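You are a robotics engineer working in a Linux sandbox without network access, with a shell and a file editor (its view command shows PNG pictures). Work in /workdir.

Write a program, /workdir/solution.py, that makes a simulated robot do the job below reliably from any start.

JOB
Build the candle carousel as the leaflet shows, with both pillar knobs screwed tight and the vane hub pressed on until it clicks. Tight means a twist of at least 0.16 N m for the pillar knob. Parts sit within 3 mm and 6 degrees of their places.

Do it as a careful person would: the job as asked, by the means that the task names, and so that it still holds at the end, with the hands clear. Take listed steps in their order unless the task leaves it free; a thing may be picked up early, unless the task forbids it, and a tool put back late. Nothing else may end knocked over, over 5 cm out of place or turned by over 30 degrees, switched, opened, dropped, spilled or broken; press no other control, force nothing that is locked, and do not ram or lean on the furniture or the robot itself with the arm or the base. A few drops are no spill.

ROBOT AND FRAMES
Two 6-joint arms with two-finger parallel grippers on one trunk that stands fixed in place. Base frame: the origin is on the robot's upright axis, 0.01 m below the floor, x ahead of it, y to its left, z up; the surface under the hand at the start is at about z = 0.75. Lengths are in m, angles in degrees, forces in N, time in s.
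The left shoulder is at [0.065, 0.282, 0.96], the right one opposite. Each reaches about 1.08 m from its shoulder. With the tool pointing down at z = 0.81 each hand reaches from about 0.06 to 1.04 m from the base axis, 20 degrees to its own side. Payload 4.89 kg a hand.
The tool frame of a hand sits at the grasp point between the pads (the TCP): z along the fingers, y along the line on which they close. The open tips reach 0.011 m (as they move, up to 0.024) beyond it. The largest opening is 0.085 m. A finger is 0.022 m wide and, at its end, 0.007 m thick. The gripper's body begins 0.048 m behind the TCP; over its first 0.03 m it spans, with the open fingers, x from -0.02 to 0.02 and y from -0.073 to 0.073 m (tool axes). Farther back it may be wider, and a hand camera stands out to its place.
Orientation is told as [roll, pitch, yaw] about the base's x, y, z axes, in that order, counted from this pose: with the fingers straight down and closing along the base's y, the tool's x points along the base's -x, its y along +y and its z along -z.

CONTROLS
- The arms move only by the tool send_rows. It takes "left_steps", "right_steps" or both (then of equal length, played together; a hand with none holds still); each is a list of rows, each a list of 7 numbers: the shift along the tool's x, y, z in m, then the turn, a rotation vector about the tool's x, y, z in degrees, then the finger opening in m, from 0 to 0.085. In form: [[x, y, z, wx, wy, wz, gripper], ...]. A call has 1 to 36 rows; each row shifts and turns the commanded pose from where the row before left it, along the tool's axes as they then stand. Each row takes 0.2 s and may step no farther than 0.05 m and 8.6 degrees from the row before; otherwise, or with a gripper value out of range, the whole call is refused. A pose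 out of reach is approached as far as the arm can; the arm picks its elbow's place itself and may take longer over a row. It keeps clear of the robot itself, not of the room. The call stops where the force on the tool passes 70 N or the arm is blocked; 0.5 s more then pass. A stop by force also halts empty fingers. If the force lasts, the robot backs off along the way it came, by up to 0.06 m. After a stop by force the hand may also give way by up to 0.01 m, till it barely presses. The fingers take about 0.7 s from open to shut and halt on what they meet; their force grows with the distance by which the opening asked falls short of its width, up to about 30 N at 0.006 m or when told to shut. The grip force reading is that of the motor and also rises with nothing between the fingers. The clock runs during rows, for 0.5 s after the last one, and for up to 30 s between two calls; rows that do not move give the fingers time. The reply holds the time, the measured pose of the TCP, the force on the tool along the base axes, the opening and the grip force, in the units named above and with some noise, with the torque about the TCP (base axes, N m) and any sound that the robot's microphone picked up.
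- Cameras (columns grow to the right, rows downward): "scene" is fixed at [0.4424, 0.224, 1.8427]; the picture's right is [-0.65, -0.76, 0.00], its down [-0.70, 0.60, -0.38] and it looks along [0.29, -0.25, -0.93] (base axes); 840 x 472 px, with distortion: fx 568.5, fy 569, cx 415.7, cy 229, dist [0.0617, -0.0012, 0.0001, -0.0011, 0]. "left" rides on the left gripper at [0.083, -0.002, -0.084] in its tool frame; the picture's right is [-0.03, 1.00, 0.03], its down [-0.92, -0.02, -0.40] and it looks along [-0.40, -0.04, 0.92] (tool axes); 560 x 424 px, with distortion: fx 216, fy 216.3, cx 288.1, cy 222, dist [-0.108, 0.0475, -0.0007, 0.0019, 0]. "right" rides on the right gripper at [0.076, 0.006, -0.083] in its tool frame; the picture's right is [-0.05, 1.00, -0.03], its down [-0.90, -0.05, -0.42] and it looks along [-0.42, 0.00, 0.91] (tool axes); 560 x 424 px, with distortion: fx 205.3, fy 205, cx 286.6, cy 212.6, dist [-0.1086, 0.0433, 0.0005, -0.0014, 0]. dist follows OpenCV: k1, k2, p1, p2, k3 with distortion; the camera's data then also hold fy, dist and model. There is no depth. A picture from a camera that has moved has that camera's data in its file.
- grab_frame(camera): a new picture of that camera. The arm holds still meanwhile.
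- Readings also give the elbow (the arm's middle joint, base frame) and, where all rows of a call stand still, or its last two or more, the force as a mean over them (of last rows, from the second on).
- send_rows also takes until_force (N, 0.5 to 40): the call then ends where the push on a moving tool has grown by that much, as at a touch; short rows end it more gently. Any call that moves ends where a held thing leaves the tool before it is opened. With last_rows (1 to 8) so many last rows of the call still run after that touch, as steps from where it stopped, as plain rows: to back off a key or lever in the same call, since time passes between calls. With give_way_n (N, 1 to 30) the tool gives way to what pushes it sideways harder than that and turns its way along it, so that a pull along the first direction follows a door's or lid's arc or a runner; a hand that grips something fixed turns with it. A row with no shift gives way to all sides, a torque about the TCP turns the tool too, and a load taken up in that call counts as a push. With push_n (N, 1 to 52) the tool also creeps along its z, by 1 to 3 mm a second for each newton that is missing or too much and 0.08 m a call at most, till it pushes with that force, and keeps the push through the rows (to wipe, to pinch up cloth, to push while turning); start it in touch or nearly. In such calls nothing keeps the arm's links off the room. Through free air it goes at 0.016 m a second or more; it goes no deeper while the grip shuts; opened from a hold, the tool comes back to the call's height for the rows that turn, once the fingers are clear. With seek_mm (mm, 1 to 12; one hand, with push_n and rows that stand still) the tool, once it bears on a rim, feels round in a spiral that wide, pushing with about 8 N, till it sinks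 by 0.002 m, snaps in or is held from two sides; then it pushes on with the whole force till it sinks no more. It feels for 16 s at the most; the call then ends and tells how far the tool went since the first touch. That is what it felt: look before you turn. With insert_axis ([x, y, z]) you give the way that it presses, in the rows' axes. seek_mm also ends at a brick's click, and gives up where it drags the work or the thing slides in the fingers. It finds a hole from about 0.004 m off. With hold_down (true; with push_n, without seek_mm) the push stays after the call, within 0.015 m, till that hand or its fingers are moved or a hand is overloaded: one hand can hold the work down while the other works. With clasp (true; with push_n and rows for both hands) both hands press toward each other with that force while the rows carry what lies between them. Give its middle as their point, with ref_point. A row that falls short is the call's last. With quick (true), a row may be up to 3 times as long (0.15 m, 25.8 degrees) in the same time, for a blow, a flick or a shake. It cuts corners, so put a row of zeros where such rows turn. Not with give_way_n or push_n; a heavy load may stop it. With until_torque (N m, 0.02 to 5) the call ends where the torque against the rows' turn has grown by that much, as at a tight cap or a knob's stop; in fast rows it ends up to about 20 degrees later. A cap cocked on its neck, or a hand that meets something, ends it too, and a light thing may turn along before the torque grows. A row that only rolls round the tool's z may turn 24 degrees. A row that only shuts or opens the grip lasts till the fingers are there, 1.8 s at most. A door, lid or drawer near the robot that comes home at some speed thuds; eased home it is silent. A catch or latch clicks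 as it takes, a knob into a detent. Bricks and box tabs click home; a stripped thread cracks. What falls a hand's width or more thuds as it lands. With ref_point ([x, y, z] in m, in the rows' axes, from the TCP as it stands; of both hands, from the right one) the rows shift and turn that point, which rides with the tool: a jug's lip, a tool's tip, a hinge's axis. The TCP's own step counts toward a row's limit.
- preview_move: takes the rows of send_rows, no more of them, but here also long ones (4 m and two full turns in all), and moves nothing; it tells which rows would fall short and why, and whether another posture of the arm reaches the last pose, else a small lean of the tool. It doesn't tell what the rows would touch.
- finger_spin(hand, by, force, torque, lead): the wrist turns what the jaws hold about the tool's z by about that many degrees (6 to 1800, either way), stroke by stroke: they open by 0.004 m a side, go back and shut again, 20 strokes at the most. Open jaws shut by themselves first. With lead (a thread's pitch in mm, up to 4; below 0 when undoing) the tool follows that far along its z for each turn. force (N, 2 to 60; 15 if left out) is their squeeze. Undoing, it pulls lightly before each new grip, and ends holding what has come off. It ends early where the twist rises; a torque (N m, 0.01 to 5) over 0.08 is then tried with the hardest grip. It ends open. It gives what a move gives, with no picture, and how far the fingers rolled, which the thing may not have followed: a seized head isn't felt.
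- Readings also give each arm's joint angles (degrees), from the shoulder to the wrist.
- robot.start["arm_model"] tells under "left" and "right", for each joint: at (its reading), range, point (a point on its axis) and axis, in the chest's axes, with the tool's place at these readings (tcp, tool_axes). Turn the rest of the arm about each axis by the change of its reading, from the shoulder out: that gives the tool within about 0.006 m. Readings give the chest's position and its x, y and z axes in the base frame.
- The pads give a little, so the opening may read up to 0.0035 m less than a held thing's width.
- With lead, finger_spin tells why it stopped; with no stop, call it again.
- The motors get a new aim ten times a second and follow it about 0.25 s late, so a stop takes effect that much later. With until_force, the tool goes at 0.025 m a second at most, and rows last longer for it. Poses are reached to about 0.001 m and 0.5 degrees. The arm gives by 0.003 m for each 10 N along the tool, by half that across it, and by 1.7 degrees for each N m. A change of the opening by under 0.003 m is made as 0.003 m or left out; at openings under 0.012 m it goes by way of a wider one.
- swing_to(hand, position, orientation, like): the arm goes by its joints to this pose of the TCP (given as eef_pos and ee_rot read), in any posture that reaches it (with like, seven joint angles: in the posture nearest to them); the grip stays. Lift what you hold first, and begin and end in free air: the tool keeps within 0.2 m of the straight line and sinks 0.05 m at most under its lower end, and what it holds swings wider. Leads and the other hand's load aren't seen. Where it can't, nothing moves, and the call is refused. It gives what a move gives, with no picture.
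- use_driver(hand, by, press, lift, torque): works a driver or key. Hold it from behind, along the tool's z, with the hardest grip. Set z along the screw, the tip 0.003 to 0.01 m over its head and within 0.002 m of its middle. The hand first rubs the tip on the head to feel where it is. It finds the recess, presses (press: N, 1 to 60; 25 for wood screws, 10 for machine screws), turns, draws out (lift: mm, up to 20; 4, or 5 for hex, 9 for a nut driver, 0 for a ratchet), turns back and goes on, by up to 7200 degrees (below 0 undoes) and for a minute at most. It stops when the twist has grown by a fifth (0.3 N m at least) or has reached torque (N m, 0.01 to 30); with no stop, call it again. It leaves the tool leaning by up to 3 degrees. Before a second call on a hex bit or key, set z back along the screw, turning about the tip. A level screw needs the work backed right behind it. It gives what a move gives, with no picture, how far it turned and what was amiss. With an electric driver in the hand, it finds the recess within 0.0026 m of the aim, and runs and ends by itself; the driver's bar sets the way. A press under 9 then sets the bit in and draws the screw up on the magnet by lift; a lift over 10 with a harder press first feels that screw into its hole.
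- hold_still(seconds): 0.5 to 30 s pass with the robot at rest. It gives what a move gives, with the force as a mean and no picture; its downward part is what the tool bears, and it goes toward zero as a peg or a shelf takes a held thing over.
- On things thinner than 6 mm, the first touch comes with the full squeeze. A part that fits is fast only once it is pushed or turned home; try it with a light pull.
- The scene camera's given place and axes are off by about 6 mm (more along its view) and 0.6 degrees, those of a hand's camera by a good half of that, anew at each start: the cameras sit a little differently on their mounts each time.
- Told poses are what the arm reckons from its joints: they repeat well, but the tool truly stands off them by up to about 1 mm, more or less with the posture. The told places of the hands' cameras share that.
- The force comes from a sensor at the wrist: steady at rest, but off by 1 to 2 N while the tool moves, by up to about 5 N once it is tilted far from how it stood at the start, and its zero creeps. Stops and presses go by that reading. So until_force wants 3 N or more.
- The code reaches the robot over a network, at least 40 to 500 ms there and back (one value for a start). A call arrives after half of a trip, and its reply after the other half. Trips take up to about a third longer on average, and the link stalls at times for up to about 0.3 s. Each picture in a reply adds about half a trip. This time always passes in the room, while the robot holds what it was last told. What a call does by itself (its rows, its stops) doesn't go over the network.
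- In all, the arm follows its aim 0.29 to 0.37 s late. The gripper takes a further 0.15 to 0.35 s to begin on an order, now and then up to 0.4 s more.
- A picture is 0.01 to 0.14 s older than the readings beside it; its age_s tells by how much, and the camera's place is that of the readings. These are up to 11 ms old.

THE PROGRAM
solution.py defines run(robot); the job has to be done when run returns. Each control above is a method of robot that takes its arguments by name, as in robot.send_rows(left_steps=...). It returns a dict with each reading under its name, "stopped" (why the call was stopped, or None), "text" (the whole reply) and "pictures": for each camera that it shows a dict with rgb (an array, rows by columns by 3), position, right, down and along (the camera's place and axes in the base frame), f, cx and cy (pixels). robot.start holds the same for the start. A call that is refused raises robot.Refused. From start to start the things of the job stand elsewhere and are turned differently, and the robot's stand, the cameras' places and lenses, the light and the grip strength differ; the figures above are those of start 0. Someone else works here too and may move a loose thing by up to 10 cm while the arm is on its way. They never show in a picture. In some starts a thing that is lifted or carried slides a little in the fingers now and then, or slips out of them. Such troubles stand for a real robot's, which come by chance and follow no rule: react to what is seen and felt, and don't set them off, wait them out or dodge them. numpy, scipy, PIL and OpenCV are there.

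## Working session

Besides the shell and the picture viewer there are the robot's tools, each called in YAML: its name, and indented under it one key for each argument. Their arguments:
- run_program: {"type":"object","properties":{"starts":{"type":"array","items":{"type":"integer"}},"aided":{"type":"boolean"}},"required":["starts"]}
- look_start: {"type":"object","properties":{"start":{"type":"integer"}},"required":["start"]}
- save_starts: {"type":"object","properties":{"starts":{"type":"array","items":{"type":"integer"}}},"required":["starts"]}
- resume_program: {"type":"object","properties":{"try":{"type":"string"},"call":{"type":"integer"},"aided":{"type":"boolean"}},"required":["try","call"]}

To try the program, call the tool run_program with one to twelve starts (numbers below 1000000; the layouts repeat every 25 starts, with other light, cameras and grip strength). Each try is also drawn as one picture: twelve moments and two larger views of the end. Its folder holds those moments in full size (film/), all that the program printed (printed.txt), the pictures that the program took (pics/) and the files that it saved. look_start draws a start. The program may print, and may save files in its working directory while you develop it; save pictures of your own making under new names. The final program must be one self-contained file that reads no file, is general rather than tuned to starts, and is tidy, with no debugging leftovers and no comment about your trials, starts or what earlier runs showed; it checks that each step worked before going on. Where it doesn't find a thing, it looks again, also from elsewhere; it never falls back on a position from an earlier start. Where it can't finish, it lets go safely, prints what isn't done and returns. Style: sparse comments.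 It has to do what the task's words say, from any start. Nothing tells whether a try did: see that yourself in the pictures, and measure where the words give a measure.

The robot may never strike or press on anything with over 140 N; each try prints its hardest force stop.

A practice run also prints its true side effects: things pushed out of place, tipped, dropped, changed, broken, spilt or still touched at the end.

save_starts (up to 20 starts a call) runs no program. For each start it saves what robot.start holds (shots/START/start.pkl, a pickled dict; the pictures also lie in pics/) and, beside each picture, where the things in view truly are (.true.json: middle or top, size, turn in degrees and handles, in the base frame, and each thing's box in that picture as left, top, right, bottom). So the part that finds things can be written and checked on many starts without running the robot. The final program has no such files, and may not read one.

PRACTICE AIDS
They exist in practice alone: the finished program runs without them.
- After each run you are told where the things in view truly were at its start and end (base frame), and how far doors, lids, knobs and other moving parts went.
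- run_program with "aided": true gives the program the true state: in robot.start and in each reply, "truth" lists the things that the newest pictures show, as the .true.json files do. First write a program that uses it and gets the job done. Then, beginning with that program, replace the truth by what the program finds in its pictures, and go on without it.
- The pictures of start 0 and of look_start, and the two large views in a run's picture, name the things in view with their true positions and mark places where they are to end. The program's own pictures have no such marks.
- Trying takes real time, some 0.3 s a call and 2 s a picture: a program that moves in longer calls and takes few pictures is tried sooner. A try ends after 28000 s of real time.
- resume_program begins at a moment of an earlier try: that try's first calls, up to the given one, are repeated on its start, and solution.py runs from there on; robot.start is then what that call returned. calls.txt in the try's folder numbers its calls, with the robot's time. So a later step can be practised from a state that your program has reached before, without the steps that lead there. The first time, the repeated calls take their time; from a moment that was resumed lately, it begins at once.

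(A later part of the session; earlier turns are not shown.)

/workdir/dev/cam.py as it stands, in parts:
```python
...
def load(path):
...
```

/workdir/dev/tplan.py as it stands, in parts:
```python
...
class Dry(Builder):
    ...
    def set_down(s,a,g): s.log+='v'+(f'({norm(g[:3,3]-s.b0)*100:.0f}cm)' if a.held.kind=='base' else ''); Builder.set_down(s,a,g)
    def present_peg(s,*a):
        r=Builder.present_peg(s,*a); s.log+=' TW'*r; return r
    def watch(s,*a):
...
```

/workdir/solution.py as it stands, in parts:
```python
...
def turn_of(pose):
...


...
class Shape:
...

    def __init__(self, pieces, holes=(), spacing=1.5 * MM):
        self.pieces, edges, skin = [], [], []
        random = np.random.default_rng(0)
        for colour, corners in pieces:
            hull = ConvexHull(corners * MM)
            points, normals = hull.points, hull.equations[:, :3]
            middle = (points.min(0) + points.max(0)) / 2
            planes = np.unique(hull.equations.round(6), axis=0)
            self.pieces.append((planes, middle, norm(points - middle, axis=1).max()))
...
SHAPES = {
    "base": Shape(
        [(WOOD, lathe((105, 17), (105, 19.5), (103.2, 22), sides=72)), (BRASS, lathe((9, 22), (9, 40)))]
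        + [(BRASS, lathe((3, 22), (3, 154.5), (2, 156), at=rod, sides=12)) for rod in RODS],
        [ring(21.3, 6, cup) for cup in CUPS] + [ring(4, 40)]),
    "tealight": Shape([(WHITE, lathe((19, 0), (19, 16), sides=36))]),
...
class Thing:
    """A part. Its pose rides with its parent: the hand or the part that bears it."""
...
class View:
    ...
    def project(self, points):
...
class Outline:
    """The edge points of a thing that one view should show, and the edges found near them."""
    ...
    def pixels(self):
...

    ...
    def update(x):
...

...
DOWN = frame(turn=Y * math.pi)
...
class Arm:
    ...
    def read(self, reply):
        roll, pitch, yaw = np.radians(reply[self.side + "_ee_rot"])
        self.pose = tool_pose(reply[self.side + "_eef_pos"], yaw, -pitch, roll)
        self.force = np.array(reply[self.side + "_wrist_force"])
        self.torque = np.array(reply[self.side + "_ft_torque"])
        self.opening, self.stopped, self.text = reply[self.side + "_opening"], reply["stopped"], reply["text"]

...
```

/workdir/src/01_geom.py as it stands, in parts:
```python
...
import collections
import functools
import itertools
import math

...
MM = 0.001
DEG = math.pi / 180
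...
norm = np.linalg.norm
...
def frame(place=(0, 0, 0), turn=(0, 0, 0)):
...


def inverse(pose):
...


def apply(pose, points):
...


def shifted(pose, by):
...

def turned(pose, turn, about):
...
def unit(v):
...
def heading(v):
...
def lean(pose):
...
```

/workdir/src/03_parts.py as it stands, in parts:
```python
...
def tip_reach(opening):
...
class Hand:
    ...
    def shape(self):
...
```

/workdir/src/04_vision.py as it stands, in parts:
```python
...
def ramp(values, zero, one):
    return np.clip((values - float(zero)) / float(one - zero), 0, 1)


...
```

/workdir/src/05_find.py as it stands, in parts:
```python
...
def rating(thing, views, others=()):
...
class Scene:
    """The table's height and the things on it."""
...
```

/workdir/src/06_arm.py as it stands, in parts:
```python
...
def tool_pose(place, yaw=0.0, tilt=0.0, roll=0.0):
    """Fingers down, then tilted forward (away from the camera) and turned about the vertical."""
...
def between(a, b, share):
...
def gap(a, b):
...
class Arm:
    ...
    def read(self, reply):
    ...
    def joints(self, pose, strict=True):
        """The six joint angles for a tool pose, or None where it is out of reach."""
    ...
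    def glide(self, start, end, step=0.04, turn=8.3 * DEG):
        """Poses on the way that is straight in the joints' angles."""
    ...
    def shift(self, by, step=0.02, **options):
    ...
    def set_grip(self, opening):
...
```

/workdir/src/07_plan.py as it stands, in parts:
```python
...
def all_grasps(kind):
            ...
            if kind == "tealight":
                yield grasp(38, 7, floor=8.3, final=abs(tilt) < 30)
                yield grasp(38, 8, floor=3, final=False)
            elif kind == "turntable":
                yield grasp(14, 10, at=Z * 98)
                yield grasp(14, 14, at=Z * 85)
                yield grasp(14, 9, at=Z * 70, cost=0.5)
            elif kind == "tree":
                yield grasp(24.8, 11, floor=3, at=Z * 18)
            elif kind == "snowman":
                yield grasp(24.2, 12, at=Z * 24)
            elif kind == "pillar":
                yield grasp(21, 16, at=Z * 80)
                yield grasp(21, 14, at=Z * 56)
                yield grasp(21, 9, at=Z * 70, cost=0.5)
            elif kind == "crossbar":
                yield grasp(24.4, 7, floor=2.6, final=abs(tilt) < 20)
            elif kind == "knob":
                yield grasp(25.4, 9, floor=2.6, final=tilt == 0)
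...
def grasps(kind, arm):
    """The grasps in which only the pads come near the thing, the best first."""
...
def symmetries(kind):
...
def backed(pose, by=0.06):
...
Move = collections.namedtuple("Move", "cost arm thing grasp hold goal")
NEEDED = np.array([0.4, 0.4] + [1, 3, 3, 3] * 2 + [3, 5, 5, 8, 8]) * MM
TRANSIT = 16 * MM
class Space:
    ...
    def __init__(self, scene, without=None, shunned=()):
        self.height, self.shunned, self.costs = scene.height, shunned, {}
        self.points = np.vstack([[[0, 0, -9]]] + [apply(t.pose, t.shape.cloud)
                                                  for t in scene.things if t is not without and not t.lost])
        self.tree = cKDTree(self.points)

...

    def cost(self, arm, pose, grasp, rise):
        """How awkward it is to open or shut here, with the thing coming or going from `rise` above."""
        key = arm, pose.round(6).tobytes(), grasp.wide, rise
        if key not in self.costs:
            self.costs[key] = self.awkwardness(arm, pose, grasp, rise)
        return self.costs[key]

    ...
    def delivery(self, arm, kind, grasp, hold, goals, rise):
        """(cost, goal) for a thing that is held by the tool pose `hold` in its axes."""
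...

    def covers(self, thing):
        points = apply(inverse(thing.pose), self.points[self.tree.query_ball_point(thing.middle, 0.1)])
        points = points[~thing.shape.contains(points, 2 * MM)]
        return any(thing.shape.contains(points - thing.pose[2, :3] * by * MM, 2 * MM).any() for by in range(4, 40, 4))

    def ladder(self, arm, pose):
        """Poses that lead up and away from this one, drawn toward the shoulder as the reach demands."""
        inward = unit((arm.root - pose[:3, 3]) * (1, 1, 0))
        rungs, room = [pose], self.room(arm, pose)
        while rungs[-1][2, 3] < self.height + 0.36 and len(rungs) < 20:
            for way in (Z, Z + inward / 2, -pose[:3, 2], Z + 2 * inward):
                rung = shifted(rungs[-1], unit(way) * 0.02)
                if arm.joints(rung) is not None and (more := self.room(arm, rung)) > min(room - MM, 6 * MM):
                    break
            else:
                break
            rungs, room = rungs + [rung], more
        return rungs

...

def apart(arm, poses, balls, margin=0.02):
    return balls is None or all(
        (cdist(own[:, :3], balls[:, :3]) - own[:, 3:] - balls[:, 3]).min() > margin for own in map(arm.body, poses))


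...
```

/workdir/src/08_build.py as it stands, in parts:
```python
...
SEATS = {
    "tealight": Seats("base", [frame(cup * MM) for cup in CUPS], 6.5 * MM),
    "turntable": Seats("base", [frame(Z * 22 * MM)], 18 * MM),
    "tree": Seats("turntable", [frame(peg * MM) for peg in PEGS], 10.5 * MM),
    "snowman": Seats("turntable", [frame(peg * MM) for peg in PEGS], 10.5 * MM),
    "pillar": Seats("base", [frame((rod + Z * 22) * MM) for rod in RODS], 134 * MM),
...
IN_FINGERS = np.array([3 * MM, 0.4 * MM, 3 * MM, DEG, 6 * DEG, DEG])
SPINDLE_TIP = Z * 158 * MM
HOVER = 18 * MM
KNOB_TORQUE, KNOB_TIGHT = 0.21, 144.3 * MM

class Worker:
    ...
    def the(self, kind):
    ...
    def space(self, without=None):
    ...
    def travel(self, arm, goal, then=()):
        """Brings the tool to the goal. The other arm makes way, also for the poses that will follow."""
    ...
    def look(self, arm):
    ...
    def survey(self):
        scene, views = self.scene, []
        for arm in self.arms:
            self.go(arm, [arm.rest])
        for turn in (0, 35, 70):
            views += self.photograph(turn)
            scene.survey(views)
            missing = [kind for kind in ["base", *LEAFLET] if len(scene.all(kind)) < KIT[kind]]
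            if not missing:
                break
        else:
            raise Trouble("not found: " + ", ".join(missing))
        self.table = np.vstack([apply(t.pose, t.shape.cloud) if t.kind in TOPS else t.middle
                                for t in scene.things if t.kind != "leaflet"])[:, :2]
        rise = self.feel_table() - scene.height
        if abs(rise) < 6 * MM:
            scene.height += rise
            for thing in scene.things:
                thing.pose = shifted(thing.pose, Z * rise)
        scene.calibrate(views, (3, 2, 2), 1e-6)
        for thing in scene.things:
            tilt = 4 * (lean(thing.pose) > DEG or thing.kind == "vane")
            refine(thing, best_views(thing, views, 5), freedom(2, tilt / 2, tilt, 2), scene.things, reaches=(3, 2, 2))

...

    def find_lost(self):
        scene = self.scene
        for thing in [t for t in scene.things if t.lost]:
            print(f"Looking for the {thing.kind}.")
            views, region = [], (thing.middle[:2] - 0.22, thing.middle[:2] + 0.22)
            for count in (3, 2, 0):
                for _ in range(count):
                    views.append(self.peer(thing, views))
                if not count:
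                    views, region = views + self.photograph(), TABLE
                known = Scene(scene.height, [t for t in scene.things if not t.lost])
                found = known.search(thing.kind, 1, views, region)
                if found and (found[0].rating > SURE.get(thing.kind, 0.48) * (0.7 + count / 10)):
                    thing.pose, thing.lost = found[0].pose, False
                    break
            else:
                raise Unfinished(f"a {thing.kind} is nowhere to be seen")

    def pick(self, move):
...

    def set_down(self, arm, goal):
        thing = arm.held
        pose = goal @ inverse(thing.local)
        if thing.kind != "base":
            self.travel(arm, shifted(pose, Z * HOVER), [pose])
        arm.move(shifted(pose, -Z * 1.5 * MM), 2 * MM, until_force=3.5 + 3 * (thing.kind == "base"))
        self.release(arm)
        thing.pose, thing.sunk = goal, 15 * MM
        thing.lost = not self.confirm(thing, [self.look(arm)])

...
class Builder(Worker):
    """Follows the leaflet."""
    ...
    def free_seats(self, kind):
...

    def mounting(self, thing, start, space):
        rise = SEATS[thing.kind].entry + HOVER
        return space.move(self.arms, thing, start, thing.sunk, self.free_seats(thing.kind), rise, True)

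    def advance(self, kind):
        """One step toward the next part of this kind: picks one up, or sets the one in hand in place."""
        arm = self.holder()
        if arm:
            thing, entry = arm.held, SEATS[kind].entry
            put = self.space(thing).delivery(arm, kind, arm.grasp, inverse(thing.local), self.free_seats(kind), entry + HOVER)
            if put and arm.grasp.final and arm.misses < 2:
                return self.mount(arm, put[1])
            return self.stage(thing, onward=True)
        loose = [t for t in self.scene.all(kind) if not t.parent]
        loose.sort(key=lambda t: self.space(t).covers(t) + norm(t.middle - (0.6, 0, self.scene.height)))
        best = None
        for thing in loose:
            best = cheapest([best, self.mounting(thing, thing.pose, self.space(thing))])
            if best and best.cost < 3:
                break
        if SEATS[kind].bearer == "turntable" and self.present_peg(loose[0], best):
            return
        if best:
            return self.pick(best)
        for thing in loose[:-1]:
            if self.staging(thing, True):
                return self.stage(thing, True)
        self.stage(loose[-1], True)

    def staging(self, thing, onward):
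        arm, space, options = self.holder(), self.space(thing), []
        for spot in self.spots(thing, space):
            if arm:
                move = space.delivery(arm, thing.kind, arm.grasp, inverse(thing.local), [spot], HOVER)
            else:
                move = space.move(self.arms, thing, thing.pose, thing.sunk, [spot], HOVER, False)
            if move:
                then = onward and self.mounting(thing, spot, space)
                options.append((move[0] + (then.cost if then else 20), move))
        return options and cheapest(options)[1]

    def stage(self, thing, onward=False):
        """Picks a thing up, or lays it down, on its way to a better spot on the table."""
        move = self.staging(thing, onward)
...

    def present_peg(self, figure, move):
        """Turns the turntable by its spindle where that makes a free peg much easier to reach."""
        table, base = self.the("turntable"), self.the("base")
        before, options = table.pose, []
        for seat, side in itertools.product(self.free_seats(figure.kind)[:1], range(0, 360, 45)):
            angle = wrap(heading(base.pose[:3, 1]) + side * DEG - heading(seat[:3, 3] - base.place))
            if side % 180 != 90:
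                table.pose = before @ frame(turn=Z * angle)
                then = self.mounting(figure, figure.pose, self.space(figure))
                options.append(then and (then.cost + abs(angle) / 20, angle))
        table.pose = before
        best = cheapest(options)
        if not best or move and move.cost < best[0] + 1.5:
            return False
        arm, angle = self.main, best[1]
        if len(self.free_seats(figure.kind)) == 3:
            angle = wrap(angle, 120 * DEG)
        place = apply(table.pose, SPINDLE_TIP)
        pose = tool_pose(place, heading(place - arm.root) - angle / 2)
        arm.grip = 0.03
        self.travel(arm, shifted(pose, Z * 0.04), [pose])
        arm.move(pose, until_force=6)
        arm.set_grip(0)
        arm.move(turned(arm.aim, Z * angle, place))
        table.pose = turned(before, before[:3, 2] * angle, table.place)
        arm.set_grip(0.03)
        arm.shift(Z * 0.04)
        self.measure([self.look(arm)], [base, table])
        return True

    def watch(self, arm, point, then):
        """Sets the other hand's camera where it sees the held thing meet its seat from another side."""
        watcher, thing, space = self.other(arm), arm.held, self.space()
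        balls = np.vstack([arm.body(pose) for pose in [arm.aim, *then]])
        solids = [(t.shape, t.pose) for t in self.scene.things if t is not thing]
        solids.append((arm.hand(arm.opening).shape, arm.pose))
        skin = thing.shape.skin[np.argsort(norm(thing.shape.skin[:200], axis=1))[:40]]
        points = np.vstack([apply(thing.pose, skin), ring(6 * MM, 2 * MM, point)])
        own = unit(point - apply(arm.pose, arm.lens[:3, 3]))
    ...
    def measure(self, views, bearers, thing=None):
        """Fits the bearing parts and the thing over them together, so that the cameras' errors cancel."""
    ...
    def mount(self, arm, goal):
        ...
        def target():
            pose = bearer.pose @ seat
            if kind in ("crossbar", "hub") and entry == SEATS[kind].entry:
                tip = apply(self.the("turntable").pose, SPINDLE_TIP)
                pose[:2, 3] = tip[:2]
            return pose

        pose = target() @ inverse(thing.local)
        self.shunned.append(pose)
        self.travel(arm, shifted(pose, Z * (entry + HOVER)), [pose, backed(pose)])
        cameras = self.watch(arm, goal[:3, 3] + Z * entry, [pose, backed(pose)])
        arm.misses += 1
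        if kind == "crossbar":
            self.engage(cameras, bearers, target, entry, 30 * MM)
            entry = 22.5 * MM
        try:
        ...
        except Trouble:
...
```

```bash
cd /workdir; cat dev/mk.sh; grep -n -i "truth" dev/exp.py | head; sed -n '/def truth/,/^$/p' dev/ortho.py; python3 - <<'EOF'
import json,glob
f=sorted(glob.glob('/workdir/shots/100/**/*scene*.true.json',recursive=True))[0]
d=json.load(open(f)); d=d if isinstance(d,list) else d.get('things',d)
for t in d[:40]: print({k:v for k,v in t.items() if k not in('box',)})
EOF
```

```text
#!/bin/sh
cd /workdir; cat src/0[1-6]*.py dev/exp.py - > solution.py
def truth(s):
    seen={}
    for c in ['scene','left','right']:
        for t in json.load(open(f'/workdir/shots/{s}/pics/000_{c}.true.json'))['things']:
            seen[(t['name'],tuple(t['centre']))]=t
    return list(seen.values())
if __name__=='__main__':
  ims=[]
  for s in range(27):
    c=load(f'../shots/{s}/pics/000_scene.png'); T=truth(s)
    b=[t for t in T if t['name']=='carousel base'][0]; z=b['foot_top_z'][0]
    X,Y=np.meshgrid(np.arange(1.3,.45,-.0025),np.arange(.7,-.8,-.0025),indexing='ij')
    uv=proj(c,np.c_[X.ravel(),Y.ravel(),np.full(X.size,z)]).astype(np.float32).reshape(*X.shape,2)
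    im=cv2.remap(c['rgb'],uv,None,cv2.INTER_CUBIC)[:,:,::-1].copy(); cv2.putText(im,str(s),(5,25),0,1,(0,255,255),2); ims.append(im)
    d=pickle.load(open(f'../shots/{s}/start.pkl','rb'))
    tt=[t for t in T if t['name']=='turntable']
    print(s,z,b['centre'][:2],b['yaw'],'tt',[(t['centre'][:2],round(t['foot_top_z'][0]-z,3),t['tilt']) for t in tt],'vanes',[(t['tilt'],round(t['centre'][2]-z,3)) for t in T if t['name']=='vane'],[ (t['name'],t['tilt']) for t in T if t['tilt']>2 and t['name'] not in('vane',)], set(t['name'] for t in T)-{'carousel base','turntable','snowman','fir tree','pillar','crossbar','vane','cream tealight'})
    print('     ',d['left_eef_pos'],d['left_ee_rot'],d['right_eef_pos'],d['right_ee_rot'],c['position'],c['f'],d['pictures']['left']['f'],d['pictures']['right']['f'])
  for k in range(3):
    cv2.imwrite(f'../tmp/o{k}.png',np.vstack([np.hstack(ims[9*k+3*i:9*k+3*i+3]) for i in range(3)]))
{'name': 'carousel base', 'centre': [0.814, 0.0, 0.819], 'size': [0.21, 0.21, 0.156], 'yaw': -112.0, 'tilt': 0, 'foot_top_z': [0.741, 0.897]}
{'name': 'turntable', 'centre': [0.871, -0.291, 0.832], 'size': [0.084, 0.084, 0.158], 'yaw': -156.0, 'tilt': 0, 'foot_top_z': [0.753, 0.911]}
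{'name': 'snowman', 'centre': [0.79, -0.451, 0.771], 'size': [0.024, 0.024, 0.06], 'yaw': 172.0, 'tilt': 0, 'foot_top_z': [0.741, 0.801]}
{'name': 'fir tree', 'centre': [0.803, -0.23, 0.771], 'size': [0.025, 0.025, 0.06], 'yaw': -24.0, 'tilt': 0, 'foot_top_z': [0.741, 0.801]}
{'name': 'fir tree', 'centre': [0.745, -0.362, 0.771], 'size': [0.025, 0.025, 0.06], 'yaw': -88.0, 'tilt': 0, 'foot_top_z': [0.741, 0.801]}
{'name': 'pillar', 'centre': [0.913, -0.175, 0.809], 'size': [0.024, 0.024, 0.112], 'yaw': 172.0, 'tilt': 0, 'foot_top_z': [0.753, 0.865]}
{'name': 'pillar', 'centre': [0.904, -0.233, 0.809], 'size': [0.024, 0.024, 0.112], 'yaw': -43.0, 'tilt': 0, 'foot_top_z': [0.753, 0.865]}
{'name': 'crossbar', 'centre': [0.686, 0.061, 0.747], 'size': [0.176, 0.024, 0.012], 'yaw': -101.0, 'tilt': 0, 'foot_top_z': [0.741, 0.753]}
{'name': 'vane', 'centre': [0.753, 0.45, 0.747], 'size': [0.103, 0.037, 0.029], 'yaw': -86.0, 'tilt': 35, 'foot_top_z': [0.717, 0.777]}
{'name': 'vane', 'centre': [0.651, 0.302, 0.752], 'size': [0.103, 0.037, 0.029], 'yaw': -105.0, 'tilt': 77, 'foot_top_z': [0.726, 0.778]}
{'name': 'vane', 'centre': [0.762, 0.176, 0.747], 'size': [0.103, 0.037, 0.029], 'yaw': -90.0, 'tilt': 35, 'foot_top_z': [0.717, 0.777]}
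{'name': 'vane', 'centre': [0.893, 0.326, 0.763], 'size': [0.103, 0.037, 0.029], 'yaw': 0.0, 'tilt': 3, 'foot_top_z': [0.745, 0.78]}
{'name': 'vane', 'centre': [0.972, 0.23, 0.747], 'size': [0.103, 0.037, 0.029], 'yaw': -41.0, 'tilt': 35, 'foot_top_z': [0.717, 0.777]}
{'name': 'vane', 'centre': [0.93, 0.143, 0.747], 'size': [0.103, 0.037, 0.029], 'yaw': -3.0, 'tilt': 35, 'foot_top_z': [0.717, 0.777]}
{'name': 'cream tealight', 'centre': [0.7, -0.485, 0.749], 'size': [0.038, 0.038, 0.016], 'yaw': -44.0, 'tilt': 0, 'foot_top_z': [0.741, 0.757]}
{'name': 'cream tealight', 'centre': [1.027, -0.339, 0.749], 'size': [0.038, 0.038, 0.016], 'yaw': -135.0, 'tilt': 0, 'foot_top_z': [0.741, 0.757]}
```

```bash
cd /workdir; python3 - <<'EOF'
import re
p='src/07_plan.py'; s=open(p).read()
a=s.index('    def cost(self, arm, pose, grasp, rise):'); b=s.index('    def covers(self, thing):')
s=s[:a]+'''    def cost(self, arm, pose, grasp, rise, limit):
        """How awkward it is to open or shut here, with the thing coming or going from `rise` above."""
        angles = []
        for end in (pose, shifted(pose, Z * rise), backed(pose)):
            angles.append(arm.joints(end))
            if angles[-1] is None or abs(angles[-1][5]) > 160 * DEG:
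                return math.inf
        angles = np.array(angles) / DEG
        cost = strain = (ramp(angles[:, 2].min(), 32, 14) + ramp(abs(angles[0, 4] - 90), 35, 70)
                         + abs(angles[0, 5]) / 600 + 2 * ramp(pose[1, 3] * arm.mirror[1], 0.2, 0.4)
                         + sum(np.less(gap(pose, other), (0.012, 12 * DEG)).all() for other in self.shunned))
        stations = [(backed(pose, by), grasp.wide) for by in (0, 0.02, 0.04, 0.06)]
        stations += [(shifted(pose, Z * by), grasp.width) for by in np.linspace(0, rise, 2 + int(rise / 0.03))]
        gaps = math.inf
        for station in stations:
            if cost >= limit or (gaps := np.minimum(gaps, self.gaps(arm, *station) - NEEDED)).min() < 0:
                return math.inf
            cost = strain + 0.6 * (ramp(gaps, 0.01, 0) ** 2).sum()
        return cost

    def easiest(self, arm, kind, grasp, hold, poses, rise, limit=math.inf):
        """(cost, pose) among these poses of a thing and their like, for the tool pose `hold` in its axes."""
        best = None
        for pose, spin in itertools.product(poses, symmetries(kind)):
            if (cost := self.cost(arm, pose @ spin @ hold, grasp, rise, limit)) < limit:
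                best, limit = (cost, pose @ spin), cost
        return best

    def move(self, arms, thing, start, lift, goals, rise, final, limit=math.inf):
        """The best way to take a thing at `start` and bring it to one of the goals, or None."""
        best, level = None, start
        if len(symmetries(thing.kind)) > 2 and lean(start) > 20 * DEG:
            level = start @ frame(turn=Z * heading(start[2, :3]))
        options = [(grasp, arm) for arm in arms for grasp in grasps(thing.kind, arm) if grasp.final or not final]
        for grasp, arm in sorted(options, key=lambda option: option[0].cost):
            left = limit - grasp.cost
            take = left > 0 and self.easiest(arm, thing.kind, grasp, grasp.pose, [level], lift, left)
            put = take and self.easiest(arm, thing.kind, grasp, grasp.pose, goals, rise, left - take[0])
            if put:
                spin, limit = inverse(start) @ take[1], grasp.cost + take[0] + put[0]
                best = Move(limit, arm, thing, grasp, spin @ grasp.pose, put[1] @ inverse(spin))
        return best

'''+s[b:]
s=s.replace("self.height, self.shunned, self.costs = scene.height, shunned, {}","self.height, self.shunned = scene.height, shunned")
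a=s.index('    def ladder(self, arm, pose):'); b=s.index('def apart(')
s=s[:a]+'''    def ladder(self, arm, pose, balls):
        """Poses that lead from this one up into the open, round whatever is in the way."""
        inward = unit((arm.root - pose[:3, 3]) * (1, 1, 0))
        axes = np.array([Z, inward, np.cross(Z, inward)]) * 0.02
        queue, seen, highest = [(0, (0, 0, 0), [], 0)], {(0, 0, 0)}, [pose]
        while queue and len(seen) < 600 and highest[-1][2, 3] < self.height + 0.36:
            _, cell, rungs, needed = heapq.heappop(queue)
            rung = shifted(pose, cell @ axes)
            if rungs and (arm.joints(rung) is None or not apart(arm, [rung], balls)):
                continue
            room = self.room(arm, rung)
            if rungs and min(room, self.room(arm, between(rungs[-1], rung, 0.5))) < needed:
                continue
            if rung[2, 3] > highest[-1][2, 3]:
                highest = rungs + [rung]
            for step in itertools.product((0, 1), (-1, 0, 1), (-1, 0, 1)):
                up, back, side = after = tuple(np.add(cell, step))
                if after not in seen:
                    seen.add(after)
                    rank = 0.3 * (abs(side) + abs(back)) - 0.28 * back - up
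                    heapq.heappush(queue, (rank, after, rungs + [rung], min(room - MM, 9 * MM)))
        return highest

    def route(self, arm, goal, lowest, balls):
        """Legs of poses that lead the arm to the goal, clear of the things and of the other arm's balls."""
        def clear(a, b):
            poses = [a] + arm.glide(a, b, 0.025)
            return (all(self.room(arm, pose) > TRANSIT for pose in [b] + poses[::3] + poses[1::3] + poses[2::3])
                    and apart(arm, poses, balls))

        def corners(rungs):
            ways = unit(np.diff([rung[:3, 3] for rung in rungs], axis=0))
            return [rung for k, rung in enumerate(rungs[1:]) if k + 1 == len(ways) or ways[k] @ ways[k + 1] < 0.999]

        def nearer(pose):
            place = arm.root + unit((pose[:3, 3] - arm.root) * (1, 1, 0)) * 0.62
            return shifted(pose, (*place[:2], self.height + 0.33) - pose[:3, 3])

        ladders = self.ladder(arm, arm.aim, balls), self.ladder(arm, goal, balls)
        for detour, level in itertools.product((0, 1), np.arange(lowest, 0.4, 0.03) + self.height):
            up, down = (rungs[:1 + sum(rung[2, 3] < level for rung in rungs)] for rungs in ladders)
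            stops = [up[-1]] + [nearer(up[-1]), nearer(down[-1])] * detour + [down[-1]]
            if all(arm.joints(b) is not None and clear(a, b) for a, b in zip(stops, stops[1:])):
                return [corners(up)] + [[stop] for stop in stops[1:]] + [corners(down[::-1])]
        return None


'''+s[b:]
s=s.replace('yield grasp(24.8, 11, floor=3, at=Z * 18)','yield grasp(24.8, 11, floor=3, at=Z * 18, final=abs(tilt) > 20)')
s=s.replace('yield grasp(24.2, 12, at=Z * 24)','yield grasp(24.2, 12, at=Z * 24, final=abs(tilt) > 20)')
open(p,'w').write(s)
p='src/01_geom.py'; s=open(p).read(); s=s.replace('import functools\n','import functools\nimport heapq\n'); open(p,'w').write(s)
p='src/04_vision.py'; s=open(p).read()
s=s.replace('return np.clip((values - float(zero)) / float(one - zero), 0, 1)','return np.minimum(np.maximum((values - float(zero)) / float(one - zero), 0), 1)'); open(p,'w').write(s)

p='src/08_build.py'; s=open(p).read()
s=s.replace('.delivery(','.easiest(')
s=s.replace('''    def mounting(self, thing, start, space):
        rise = SEATS[thing.kind].entry + HOVER
        return space.move(self.arms, thing, start, thing.sunk, self.free_seats(thing.kind), rise, True)
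''','''    def mounting(self, thing, start, limit=math.inf):
        seats, rise = self.free_seats(thing.kind), SEATS[thing.kind].entry + HOVER
        return self.space(thing).move(self.arms, thing, start, thing.sunk, seats, rise, True, limit)
''')
a=s.index('        loose = [t for t in self.scene.all(kind) if not t.parent]'); b=s.index('    def staging(')
s=s[:a]+'''        loose = [t for t in self.scene.all(kind) if not t.parent]
        loose.sort(key=lambda t: self.space(t).covers(t) + norm(t.place - self.the("base").place))
        best = None
        for thing in loose:
            best = self.turning(thing, thing.pose, best[0] - 1 if best else math.inf) or best
            if best and best[0] < 4.5:
                break
        if best and best[1]:
            return self.turn_rotor(self.the(SEATS[kind].bearer), best[1])
        if best:
            return self.pick(best[2])
        for thing in loose[:-1]:
            if self.staging(thing, True):
                return self.stage(thing, True)
        self.stage(loose[-1], True)

    def turning(self, thing, start, limit=math.inf):
        """(cost, angle, move): the best way to mount a thing, after turning the rotor by that angle."""
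        bearer, best = self.the(SEATS[thing.kind].bearer), None
        before = bearer.local
        for angle in sorted(range(-180, 180, 20), key=abs) if bearer.kind in ROTOR else [0]:
            bearer.local = before @ frame(turn=Z * angle * DEG)
            effort = bool(angle) + abs(angle) / 600
            if move := self.mounting(thing, start, limit - effort):
                limit = move.cost + effort
                best = limit, angle * DEG, move
        bearer.local = before
        return best

'''+s[b:]
s=s.replace('''                then = onward and self.mounting(thing, spot, space)
                options.append((move[0] + (then.cost if then else 20), move))''','''                then = onward and self.turning(thing, spot, min([20] + [cost - move[0] for cost, _ in options]))
                options.append((move[0] + (then[0] if then else 20), move))''')
a=s.index('    def present_peg('); b=s.index('    def watch(')
s=s[:a]+'''    def turn_rotor(self, rotor, angle):
        arm, before, (height, width) = self.main, rotor.local, ROTOR[rotor.kind]
        place = apply(rotor.pose, Z * (height + tip_reach(width)))
        pose = tool_pose(place, heading(place - arm.root) - angle / 2)
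        arm.grip = width + 0.024
        self.travel(arm, shifted(pose, Z * 0.03), [pose])
        arm.move(pose, until_force=6)
        arm.set_grip(0)
        arm.move(turned(arm.aim, Z * angle, place))
        rotor.local = before @ frame(turn=Z * angle)
        arm.set_grip(width + 0.024)
        arm.shift(Z * 0.03)
        self.measure([self.look(arm)], [self.the("base"), rotor])

'''+s[b:]
s=s.replace('SPINDLE_TIP = Z * 158 * MM\n','SPINDLE_TIP = Z * 158 * MM\nROTOR = {"turntable": (138 * MM, 5.6 * MM), "hub": (29.5 * MM, 14 * MM)}\n')
s=s.replace('''        self.shunned.append(pose)
        self.travel(arm, shifted(pose, Z * (entry + HOVER)), [pose, backed(pose)])
        cameras = self.watch(arm, goal[:3, 3] + Z * entry, [pose, backed(pose)])
        arm.misses += 1
''','''        self.shunned.append(pose)
        arm.misses += 1
        self.travel(arm, shifted(pose, Z * (entry + HOVER)), [pose, backed(pose)])
        cameras = self.watch(arm, goal[:3, 3] + Z * entry, [pose, backed(pose)])
''')
open(p,'w').write(s)
p='dev/tplan.py'; s=open(p).read()
s=s.replace('''    def present_peg(s,*a):
        r=Builder.present_peg(s,*a); s.log+=' TW'*r; return r''','''    def turn_rotor(s,r,a): s.log+=f' TW{a/DEG:.0f}'; Builder.turn_rotor(s,r,a)''')
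open(p,'w').write(s)
EOF
cd dev; time timeout 570 python3 tplan.py 2>&1 | sed 's/ tea[LR]0\/[01].[0-9]//g' | cut -c1-600
```

```text
100 FAIL there is no way to handle the vane cpu31 t1066 p164 basR0/0.1v(1cm) teaR25/2.1 turR0/0.0 TW60 treR25/1.8 TW120 treR25/1.9 TW120 snoR25/0.7 pilR35/1.6 pilR35/1.5 croR0/3.7 knoR0/0.9 knoR0/1.2 hubR0/0.6 vanL41/3.5 vanL49/2.8 vanL35/2.8 vanL3/2.4 vanL38/5.1 
101 FAIL there is no way to handle the vane cpu31 t1065 p164 basR12/0.2v(7cm) turR12/0.1 TW60 treR25/2.1 TW120 treR25/1.9 TW120 snoR25/0.8 pilR35/1.5 pilR35/1.5 croR12/1.9 knoR0/1.0 knoR0/1.0 hubR0/0.5 vanR10/2.0 vanR9/2.3 vanL47/2.1 vanL55/3.1 vanR33/3.6 vanR36/3.7 {'Trying again: no free way for the right arm.': 1}
102 OK cpu48 t1151 p177 croL12/1.7v basR12/0.2v(10cm) teaR25/2.1 turR35/0.6 treR35/2.9 TW60 treR25/1.8 TW120 snoR25/0.8 pilR35/1.4 pilR35/1.5 croL12/1.2 knoL0/0.8 knoR0/0.8 hubR0/0.5 vanL10/2.0 vanL41/2.1 vanL35/2.7 vanL10/2.7 vanL4/2.4 vanL13/2.5v vanL48/3.4 
103 OK cpu61 t1186 p181 croL0/1.8v basL0/0.1v(9cm) turR12/0.1 TW60 treR25/1.9 TW120 treR25/1.9 TW120 snoR25/0.7 pilR35/1.8 pilR35/1.5 croL0/2.0 knoR0/0.9 knoR0/1.3 hubR0/0.5 vanL15/1.7 vanL15/1.8 vanL9/1.9 vanL35/2.6 vanL14/2.7v vanL35/2.9 vanL10/2.8v vanL48/3.4 
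104 OK cpu20 t1140 p176 croL12/2.0v basL0/0.0v(10cm) teaL12/1.2 turR12/0.1 treR25/2.4 treL35/2.6 TW-80 snoR35/1.9 pilL35/1.4 pilR35/1.4 croL12/1.1 knoL0/0.8 knoL25/1.9v knoL0/0.9 hubR0/0.5 vanL34/2.8 vanL15/1.8 vanL37/3.0 vanL35/2.8 vanL9/2.3 vanL41/5.2 
105 FAIL there is no way to handle the vane cpu130 t1179 p175 basL0/0.1v(2cm) teaL25/1.9 teaR25/2.1 turR0/0.0 treR25/1.9 treR25/2.1v TW120 treR25/1.9 TW120 snoL25/0.8 pilR35/1.4 pilR35/1.5 croL0/1.2 knoR0/1.0 knoR35/2.3v knoR0/1.1 hubL0/0.4 vanL15/1.8 vanL15/1.8 vanR35/2.3 vanL11/2.5v vanR35/2.5 vanL10/2.4v vanL35/2.7 
106 FAIL there is no way to handle the vane cpu46 t1158 p169 croR12/1.9v basL0/0.1v(9cm) teaL12/1.8 turR12/0.1 treR35/3.4 TW-80 treR25/2.1 TW-120 snoR25/1.3 pilL35/1.9 pilR35/1.5 croR0/1.1 knoL0/1.2 knoR0/1.6 hubR0/0.6 vanL15/1.9 vanL15/2.0 vanL34/2.6 vanL34/2.7 vanL5/3.0v vanL35/2.6 
107 FAIL there is no way to handle the vane cpu70 t1093 p169 turR0/0.0 treR25/2.1 TW-60 treR25/2.0 TW-60 snoR25/0.9 pilR35/1.5 pilR35/1.6 croR0/1.1 knoR0/0.8 knoR0/1.6 hubR0/0.2 vanR35/2.4 vanR41/1.9 vanR13/2.5v vanR35/2.4 vanR10/2.5v vanR35/2.4 vanR11/2.3v vanR35/2.6 
108 FAIL there is no way to handle the vane cpu38 t1060 p163 basL0/0.1v(7cm) turR25/0.3 treR35/3.0 TW60 treR25/1.8 TW120 snoL25/1.0 pilR55/2.4 pilR55/2.4 croL0/1.1 knoR0/0.8 knoR0/1.0 hubR0/0.4 vanL15/1.7 vanL55/3.8 vanL35/2.1 vanL35/2.5 vanL10/2.2 
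109 OK cpu101 t1224 p181 basR0/0.0v(3cm) teaR25/1.5 turR25/0.3 TW60 treR25/2.0 TW120 treR25/1.9 TW120 snoR25/0.7 pilR35/1.8 pilR35/1.5 croL0/1.2 knoR0/0.9 knoR0/1.4 hubR0/0.3 vanL15/1.9 vanL34/2.3 vanL37/3.5 vanL14/2.9v vanL35/2.5 vanR10/2.6v vanR41/2.8 vanL21/4.7v vanR35/3.5 
110 FAIL there is no way to handle the vane cpu44 t1076 p165 teaR12/1.1 teaR12/1.3 turR0/0.0 treR35/2.9 TW80 treR25/1.9 TW120 snoR25/0.7 pilR35/1.4 pilR35/1.5 croR0/1.3 knoR0/1.6 knoR0/1.1 hubR0/0.2 vanR9/2.4 vanR15/1.8 TW-40 vanR47/3.4 TW-40 vanR10/2.3 vanL11/2.3v vanR35/2.7 
111 FAIL there is no way to handle the vane cpu60 t1119 p166 teaR12/1.1 turR0/0.1 treR25/2.1 TW-100 treR25/2.2 TW-120 snoR25/0.8 pilR35/1.5 pilR35/1.5 croL12/1.9 knoR0/0.8 knoR0/0.8 hubR0/0.2 vanL47/2.2 vanL19/2.3 vanL36/2.4 vanL10/2.5v vanR35/2.4 vanL9/2.8v vanR35/2.6 
112 FAIL there is no way to handle the tree cpu7 t212 p50 turR0/0.0 treR25/2.5 
113 OK cpu37 t1125 p173 teaR25/1.2 turR0/0.0 TW60 treR25/2.0 TW120 treR25/2.0 TW120 snoR25/0.7 pilR35/1.4 pilR35/1.5 croR0/1.3 knoR0/0.9 knoR0/0.9 hubR0/0.2 vanL43/3.9 vanR22/2.6 vanR34/2.3 vanL48/3.3 TW80 vanL41/3.8 vanL23/4.8v vanR35/3.3 
114 OK cpu36 t1113 p174 basR0/0.0v(4cm) turR0/0.0 treR35/2.2 TW-80 treR25/1.8 TW-120 snoR25/0.7 pilR35/1.9 pilR35/1.5 croR0/1.4 knoR0/0.7 knoR0/0.8 hubR0/0.2 vanL36/2.8 vanL17/1.6 vanL35/2.6 vanL42/2.6 vanL36/2.8 vanR13/2.4v vanR35/3.1 
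115 OK cpu45 t1129 p175 basR0/0.1v(2cm) teaR25/1.6 turR12/0.1 treR25/1.8 TW120 treR25/1.9 TW120 snoR25/0.7 pilR35/1.5 pilR35/1.5 croR0/1.3 knoR0/0.9 knoR0/1.2 hubR0/0.4 vanR9/2.0 vanR15/1.9 vanR9/2.8 vanL55/4.0 TW-80 vanL48/2.9 vanL20/3.2v vanR48/3.3 
116 OK cpu67 t1188 p177 teaR25/1.4 turR25/0.3 treR35/2.3 TW100 treR25/2.8 TW120 snoR25/0.8 pilR35/1.4 pilR35/1.5 croR0/1.2 knoR0/0.9 knoR0/1.6 hubR0/0.2 vanL49/2.4 vanL42/3.4 vanR34/2.3 vanR12/2.6v vanR35/2.5 vanL35/3.1v vanR35/2.7 vanL35/3.2v vanR48/3.4 
117 OK cpu27 t1132 p175 basR0/0.0v(1cm) teaR35/0.9v teaR25/1.8 turR0/0.0 treR35/2.2 TW-80 treR25/1.9 TW-120 snoR25/0.7 pilR35/1.5 pilR35/1.5 croR0/1.3 knoR0/0.8 knoR0/1.4 hubR0/0.5 vanR34/2.1 vanR10/2.4 vanL48/2.8 vanL32/3.4 vanL48/3.8 TW80 vanL41/4.8 
118 FAIL there is no way to handle the turntable cpu11 t288 p52 croR0/1.8vvv hubR12/0.1v vanL35/3.0v basL12/0.2v(22cm) teaR12/1.2 teaL12/1.2 
119 OK cpu37 t1158 p174 turR0/0.0 treR25/1.9 TW120 treR25/1.9 TW120 snoR25/0.8 pilR35/1.6 pilR35/1.5 croR0/1.2 knoR0/0.8 knoR0/0.8 hubR0/0.2 vanR35/2.7 vanL40/3.1 vanL42/4.2 vanL48/3.5 vanL23/5.3v vanR35/2.6 vanL35/5.1v vanR35/2.7 
120 OK cpu19 t1130 p175 croR0/3.1v basL0/0.1v(6cm) teaR25/2.0 turR25/0.3 treR25/1.9 TW-120 treR45/3.8 TW-120 snoR25/0.8 pilR35/1.7 pilR35/1.4 croR0/1.3 knoR0/0.8 knoR0/1.0 hubR0/0.5 vanL15/1.6 vanL41/2.2 vanL35/2.2 vanL35/2.7 vanL35/2.6 TW-100 vanL41/3.9 
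121 FAIL there is no way to handle the vane cpu35 t1006 p150 basR12/0.2v(6cm) teaR25/1.5 turR12/0.1 treR35/2.8 TW60 treR25/1.8 TW120 snoR25/0.7 pilR35/1.6 pilR35/1.5 croR12/1.6 knoR0/0.8 knoR25/1.8v knoR0/1.0 hubR0/0.2 vanL42/3.4 vanL40/2.2 vanL9/2.0 
122 OK cpu55 t1144 p177 basR0/0.1v(3cm) teaR25/1.9 turR0/0.0 treR25/2.3 TW-100 treR25/1.9 TW-120 snoR35/2.3 pilR35/1.5 pilR35/1.5 croR12/2.0 knoR0/0.9 knoR0/1.2 hubR0/0.6 vanR39/2.0 vanR22/3.1 vanR41/4.1 vanR10/2.2 vanL12/2.4v vanR35/2.9 vanL21/4.5v vanR48/3.4 
123 FAIL there is no way to handle the vane cpu23 t1051 p164 basR0/0.0v(3cm) turR0/0.0 treR25/1.8 TW120 treR25/1.9 TW120 snoR25/0.7 pilR35/1.4 pilR35/1.5 croR0/1.3 knoR0/0.8 knoR0/0.9 hubR0/0.6 vanR41/1.9 vanR13/2.2 vanL48/2.8 vanL29/3.3 TW-40 vanL48/3.7 
real	9m10.330s
user	18m3.297s
sys	0m1.666s
```

```bash
cd /workdir; ls runs | tail -30 | tr '\n' ' '; d=$(ls -d runs/025_* | head -1); ls $d; head -c 900 $d/calls.txt; echo; tail -n 3 $d/calls.txt | cut -c1-200; sed -n 1,40p dev/exp.py | cut -c1-220
```

```text
017_start0 018_start0 019_start0 020_start0 021_start0 022_start0 023_start100 023_start101 023_start104 023_start105 023_start107 023_start108 023_start111 023_start112 023_start114 023_start118 023_start120 023_start123 025_start102 025_start103 025_start106 025_start109 025_start110 025_start113 025_start115 025_start116 025_start117 025_start119 025_start121 025_start122 calls.txt
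film
film.png
pics
printed.txt
solution.py
survey.pkl
1 0.1 s grab_frame
2 0.2 s grab_frame
3 1.9 s send_rows
4 4.0 s send_rows
5 5.7 s send_rows
6 5.7 s grab_frame
7 7.4 s send_rows
8 7.5 s grab_frame
9 10.6 s send_rows
10 10.6 s grab_frame
11 13.7 s send_rows
12 13.8 s grab_frame
13 17.1 s send_rows
14 17.1 s grab_frame
15 20.9 s send_rows
16 20.9 s grab_frame
17 22.6 s send_rows
18 22.9 s grab_frame
19 27.7 s send_rows
20 27.8 s grab_frame
21 32.5 s send_rows
22 34.2 s send_rows
23 34.2 s grab_frame
24 36.0 s send_rows
25 36.1 s grab_frame
26 39.2 s send_rows
27 39.3 s grab_frame
28 42.2 s send_rows
29 42.2 s grab_frame
30 45.6 s send_rows
31 45.6 s grab_frame
32 49.4 s send_rows
33 49.4 s grab_frame
34 51.1 s send_rows
35 51.2 s grab_frame
36 55.9 s send_rows
37 56.0 s grab_frame
38 60.7 s send_rows

36 55.9 s send_rows
37 56.0 s grab_frame
38 60.7 s send_rows

import pickle, time
np.set_printoptions(precision=4,suppress=True,linewidth=200)
TZ=.7498
def pz(x,y,z=0,yaw=0,roll=0,pitch=0): return frame([x,y,TZ+z],Z*yaw*DEG)@frame(turn=Y*pitch*DEG)@frame(turn=X*roll*DEG)
def eul(p): return Rotation.from_matrix(p[:3,:3]).as_euler('xyz',degrees=True).round(1)
def setup(robot):
    A=[Arm(robot,h) for h in('right','left')]; F=pickle.load(open('/workdir/dev/fix0.pkl','rb'))
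    for a in A: a.fix=F[a.side]
    return A
def look(a): return View(a.picture(),a,[(hand_shape(a.opening,a.lens),a.pose)])
def show(a,tag=''):
    snd=[l for l in a.text.split('\n') if not l.startswith(('left','right','chest','t:','stopped in row'))]
    print(tag,a.pose[:3,3],'F',a.force,a.torque,'g',a.opening,(a.stopped or '')[28:80],snd or '',flush=True)
def up(a,h): return shifted(a,Z*(TZ+h-a[2,3]))
def jgo(a,goal):
    qa,qb=a.joints(a.aim),a.joints(goal); assert qa is not None and qb is not None,(a.aim,goal)
    n=1
    while 1:
        ps=[a.aim]+[a.forward(qa+(qb-qa)*(k+1)/n)[0] for k in range(n)]; g=np.array([gap(p,q) for p,q in zip(ps,ps[1:])]).max(0)
        if g[0]<.04 and g[1]<8.3*DEG: break
        n+=1
    a.follow(ps[1:])
def over(a,goal,h=.26):
    def hi(p):
        z=h
        while a.joints(up(p,z)) is None and z>0: z-=.005
        return up(p,z)
    if a.aim[2,3]<TZ+h: a.move(hi(a.aim),.03)
    jgo(a,hi(goal))
def aimat(a,target,dist,yaw,tilt):
    R=tool_pose((0,0,0),yaw*DEG,tilt*DEG); return shifted(R,target-apply(R@a.lens,Z*dist))
FL=[.003,.003,0,0,0,.05]; RD=[.003,.003,0,0,0,0]
def pick(a,t,G,g,sig=RD,h=.26):
    a.grip=g; over(a,t.pose@G,h); a.move(shifted(t.pose@G,Z*.05),.03); p=t.place.copy(); print(t.kind,'fit',round(refine(t,[look(a)],sig),2),(t.place-p)/MM)
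    a.move(t.pose@G,.012); a.trim(np.zeros(3),(t.pose@G)[:3,3]); a.set_grip(0); t.attach(a); t.local[1,3]=0; show(a,'pick'); a.shift(Z*.02,.01)
def hover(a,t,goal,h):
    g=shifted(goal,Z*h); a.move(g@inverse(t.local)); a.trim(t.local[:3,3],g[:3,3])
def prof(a,t,goal,z0,z1,dz=.001,fmax=12):
    F0=a.force; s=f'{t.kind} {((t.place-goal[:3,3])/MM).round(1)}: '
```

```bash
cd /workdir; cat > dev/instr.py <<'EOF'


# ======== dev instrumentation
import os, pickle, time, glob, traceback, builtins
np.set_printoptions(precision=1, suppress=True, linewidth=200)
class Rec:
    def __init__(s, r): s.r, s.start, s.Refused, s.n, s.last, s.truth = r, r.start, r.Refused, 0, r.start, []
    def __getattr__(s, name):
        def call(**k):
            s.n += 1; rep = getattr(s.r, name)(**k)
            if 'right_eef_pos' in rep: s.last = rep
            if name == 'grab_frame':
                s.truth = rep.get('truth') or []; rep['pictures'][k['camera']]['n'] = s.n; rep['pictures'][k['camera']]['truth'] = s.truth
            else:
                h = k.get('hand') or ('left' if 'left_steps' in k else 'right'); F = np.array(rep[h + '_wrist_force'])
                snd = [l for l in rep['text'].split('\n') if 'heard' in l]
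                if rep['stopped'] or snd or norm(F) > 7 or name != 'send_rows':
                    log('   ', name[:4], h[0], {a: b for a, b in k.items() if 'steps' not in a}, 'F', F, 'g%.1f' % (rep[h + '_opening'] / MM), (rep['stopped'] or '')[:130], snd or '')
            return rep
        return call
def log(*a):
    with open('log.txt', 'a') as f: builtins.print('%d %.0fs' % (R_.n, R_.last['t']), *a, file=f)
def print(*a): log('##', *a); (builtins.print(*a) if not str(a[0]).startswith('Done') else 0)
def eul(p): return Rotation.from_matrix(p[:3, :3]).as_euler('xyz', degrees=True)
TN = {'base': 'carousel base', 'tree': 'fir tree', 'tealight': 'tealight', 'knob': 'knob', 'hub': 'hub'}
def terr(t, truth):
    if isinstance(truth, dict): truth = truth.get('things', [])
    c = [x for x in truth if x['name'].endswith(TN.get(t.kind, t.kind))]
    mid = apply(t.pose, Z * .078) if t.kind == 'base' else t.middle
    if not c: return '-'
    x = min(c, key=lambda x: norm(mid - x['centre'])); return f"err{(mid - x['centre']) / MM} tilt {lean(t.pose) / DEG:.1f}/{x['tilt']}"
def overlay(v, things, others, focus, size=380):
    uv = v.project(apply(focus.pose, focus.shape.points)); lo, hi = np.maximum(uv.min(0) - 25, 0), np.minimum(uv.max(0) + 25, v.size)
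    k = size / max((hi - lo).max(), 10); c = (lo + hi) / 2; M = np.array([[k, 0, size / 2 - k * c[0]], [0, k, size / 2 - k * c[1]]])
    im = cv2.warpAffine(v.rgb, M, (size, size), flags=cv2.INTER_CUBIC)[:, :, ::-1].copy()
    for t in things:
        o = Outline(t, v, others)
        if len(o.points) > 3:
            for p in o.pixels() @ M[:, :2].T + M[:, 2]: cv2.circle(im, (int(p[0] * 16), int(p[1] * 16)), 12, (255, 255, 0) if t is focus else (255, 0, 255), -1, cv2.LINE_AA, 4)
    cv2.putText(im, f'{v.raw["n"]} {v.mount.side} {focus.kind}', (2, 12), 0, .45, (0, 255, 0)); return im
def dump(B):
    T = B.scene.things; ref = lambda p: None if p is None else ('t', T.index(p)) if isinstance(p, Thing) else ('a', B.arms.index(p))
    return dict(B={k: v for k, v in vars(B).items() if k not in ('robot', 'scene', 'arms', 'main')}, main=ref(getattr(B, 'main', None)), z=B.scene.height,
        T=[dict(vars(t), shape=None, parent=ref(t.parent)) for t in T],
        A=[dict({k: v for k, v in vars(a).items() if k not in ('robot', 'hands')}, held=ref(a.held), grasp=vars(a.grasp) if getattr(a, 'grasp', None) else None) for a in B.arms])
def load(d, robot, cls=None):
    B = object.__new__(cls or Builder); vars(B).update(d['B']); B.robot = robot
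    T = [object.__new__(Thing) for _ in d['T']]; B.arms = [object.__new__(Arm) for _ in d['A']]; B.scene = Scene(d['z'], T)
    ref = lambda r: r and (T if r[0] == 't' else B.arms)[r[1]]; B.main = ref(d['main'])
    for t, e in zip(T, d['T']): vars(t).update(vars(Thing(e['kind'], None))); vars(t).update(e, shape=SHAPES[e['kind']], parent=ref(e['parent']))
    for a, e in zip(B.arms, d['A']):
        g = None
        if e['grasp']: g = object.__new__(Grasp); vars(g).update(e['grasp'])
        vars(a).update(e, robot=robot, hands={}, held=ref(e['held']), grasp=g)
    return B
def wrap_(cls, name):
    def deco(f):
        old = getattr(cls, name); setattr(cls, name, lambda s, *a, **k: f(old, s, *a, **k))
    return deco
def instrument():
    @wrap_(View, '__init__')
    def _(old, s, pic, *a): old(s, pic, *a); s.raw = pic
    @wrap_(Worker, 'look')
    def _(old, s, arm):
        v = old(s, arm); pickle.dump((dict(v.raw, rgb=cv2.imencode('.png', v.rgb)[1]), arm.side, dump(s)), open(f'v/{v.raw["n"]}.pkl', 'wb')); return v
    @wrap_(Worker, 'find_lost')
    def _(old, s):
        pickle.dump(dump(s), open(f'ck/{R_.n}.pkl', 'wb')); L = R_.last
        with open('ck/index.txt', 'a') as f: builtins.print(R_.n, L['t'], *L['right_eef_pos'], *L['left_eef_pos'], file=f)
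        log('-- ck cpu%.0f' % time.process_time()); lost = [t for t in s.scene.things if t.lost]; old(s)
        for t in lost: log('found', t.kind, t.place / MM, eul(t.pose), terr(t, R_.truth))
    @wrap_(Worker, 'confirm')
    def _(old, s, t, views):
        p = t.place.copy(); r = old(s, t, views)
        log('  confirm', t.kind, r, '%.2f' % rating(t, views, s.scene.things), 'moved', (t.place - p) / MM, terr(t, R_.truth))
        cv2.imwrite(f'ov/{R_.n:04d}_c_{t.kind}.jpg', overlay(views[-1], [t], s.scene.things, t)); return r
    @wrap_(Worker, 'pick')
    def _(old, s, m):
        log('PICK', m.thing.kind, m.arm.side, m.thing.place / MM, 'tool', eul(m.thing.pose @ m.hold @ DOWN), 'cost %.1f' % m.cost, 'final' * m.grasp.final); old(s, m)
        log('  opening %.1f of %.1f' % (m.arm.opening / MM, m.grasp.width / MM))
    @wrap_(Worker, 'set_down')
    def _(old, s, arm, g): log('SET', arm.held.kind, g[:3, 3] / MM); old(s, arm, g)
    @wrap_(Worker, 'feel_table')
    def _(old, s): h = old(s); log('table seen %.4f felt %.4f' % (s.scene.height, h)); return h
    @wrap_(Builder, 'turn_rotor')
    def _(old, s, r, a): log('TURN', r.kind, round(a / DEG)); old(s, r, a)
    @wrap_(Builder, 'mount')
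    def _(old, s, arm, g): log('MOUNT', arm.held.kind, 'tool', eul(g @ inverse(arm.held.local) @ DOWN)); old(s, arm, g)
    @wrap_(Worker, 'release')
    def _(old, s, arm): log('  release at', (arm.held.place - Z * s.scene.height) / MM, 'F', arm.force); return old(s, arm)
    @wrap_(Builder, 'measure')
    def _(old, s, views, bearers, thing=None):
        parts = [*bearers] + [thing] * bool(thing); before = [p.local for p in parts]; r = old(s, views, bearers, thing)
        truth = [x for v in views for x in (v.raw['truth'].get('things', []) if isinstance(v.raw['truth'], dict) else v.raw['truth'])]
        log('  m%d' % len(views), ' | '.join(f'{p.kind} {sc:.2f} d{(p.local - b)[:3, 3] / MM} r{turn_of(p.local @ inverse(b)) / DEG} {terr(p, truth)}' for p, b, sc in zip(parts, before, r)))
        cv2.imwrite(f'ov/{R_.n:04d}_m_{parts[-1].kind}.jpg', np.hstack([overlay(v, parts, s.scene.things, parts[-1]) for v in views])); return r
run_ = run
def run(robot):
    global R_, Builder
    R_ = Rec(robot); instrument()
    for d in ('ck', 'ov', 'v'): os.makedirs(d, exist_ok=True)
    S = robot.start
    if S['t'] > 1:
        key = np.array([S['t'] / 3000, *S['right_eef_pos'], *S['left_eef_pos']]); c = []
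        for f in glob.glob('/workdir/runs/*/ck/index.txt'):
            for l in open(f):
                n, *x = map(float, l.split()); x[0] /= 3000; c.append((norm(key - x), f.replace('index.txt', '%d.pkl' % n), int(n)))
        e, f, R_.n = min(c); log('resume', f, e); B = load(pickle.load(open(f, 'rb')), R_); B.survey = lambda: None
        cls = Builder; cls.__new__ = lambda *a: B; cls.__init__ = lambda *a: None
    try: run_(R_)
    except Exception: log(traceback.format_exc()); builtins.print(traceback.format_exc()[-600:])
    log('END cpu%.0f' % time.process_time())
EOF
cat > dev/mk.sh <<'EOF'
#!/bin/sh
cd /workdir; cat src/*.py dev/instr.py > solution.py; python3 -c "import ast;ast.parse(open('solution.py').read())"
EOF
sh dev/mk.sh; df -h /workdir | tail -1
```

```text
/dev/vda        252G  2.7G   79G   4% /
```

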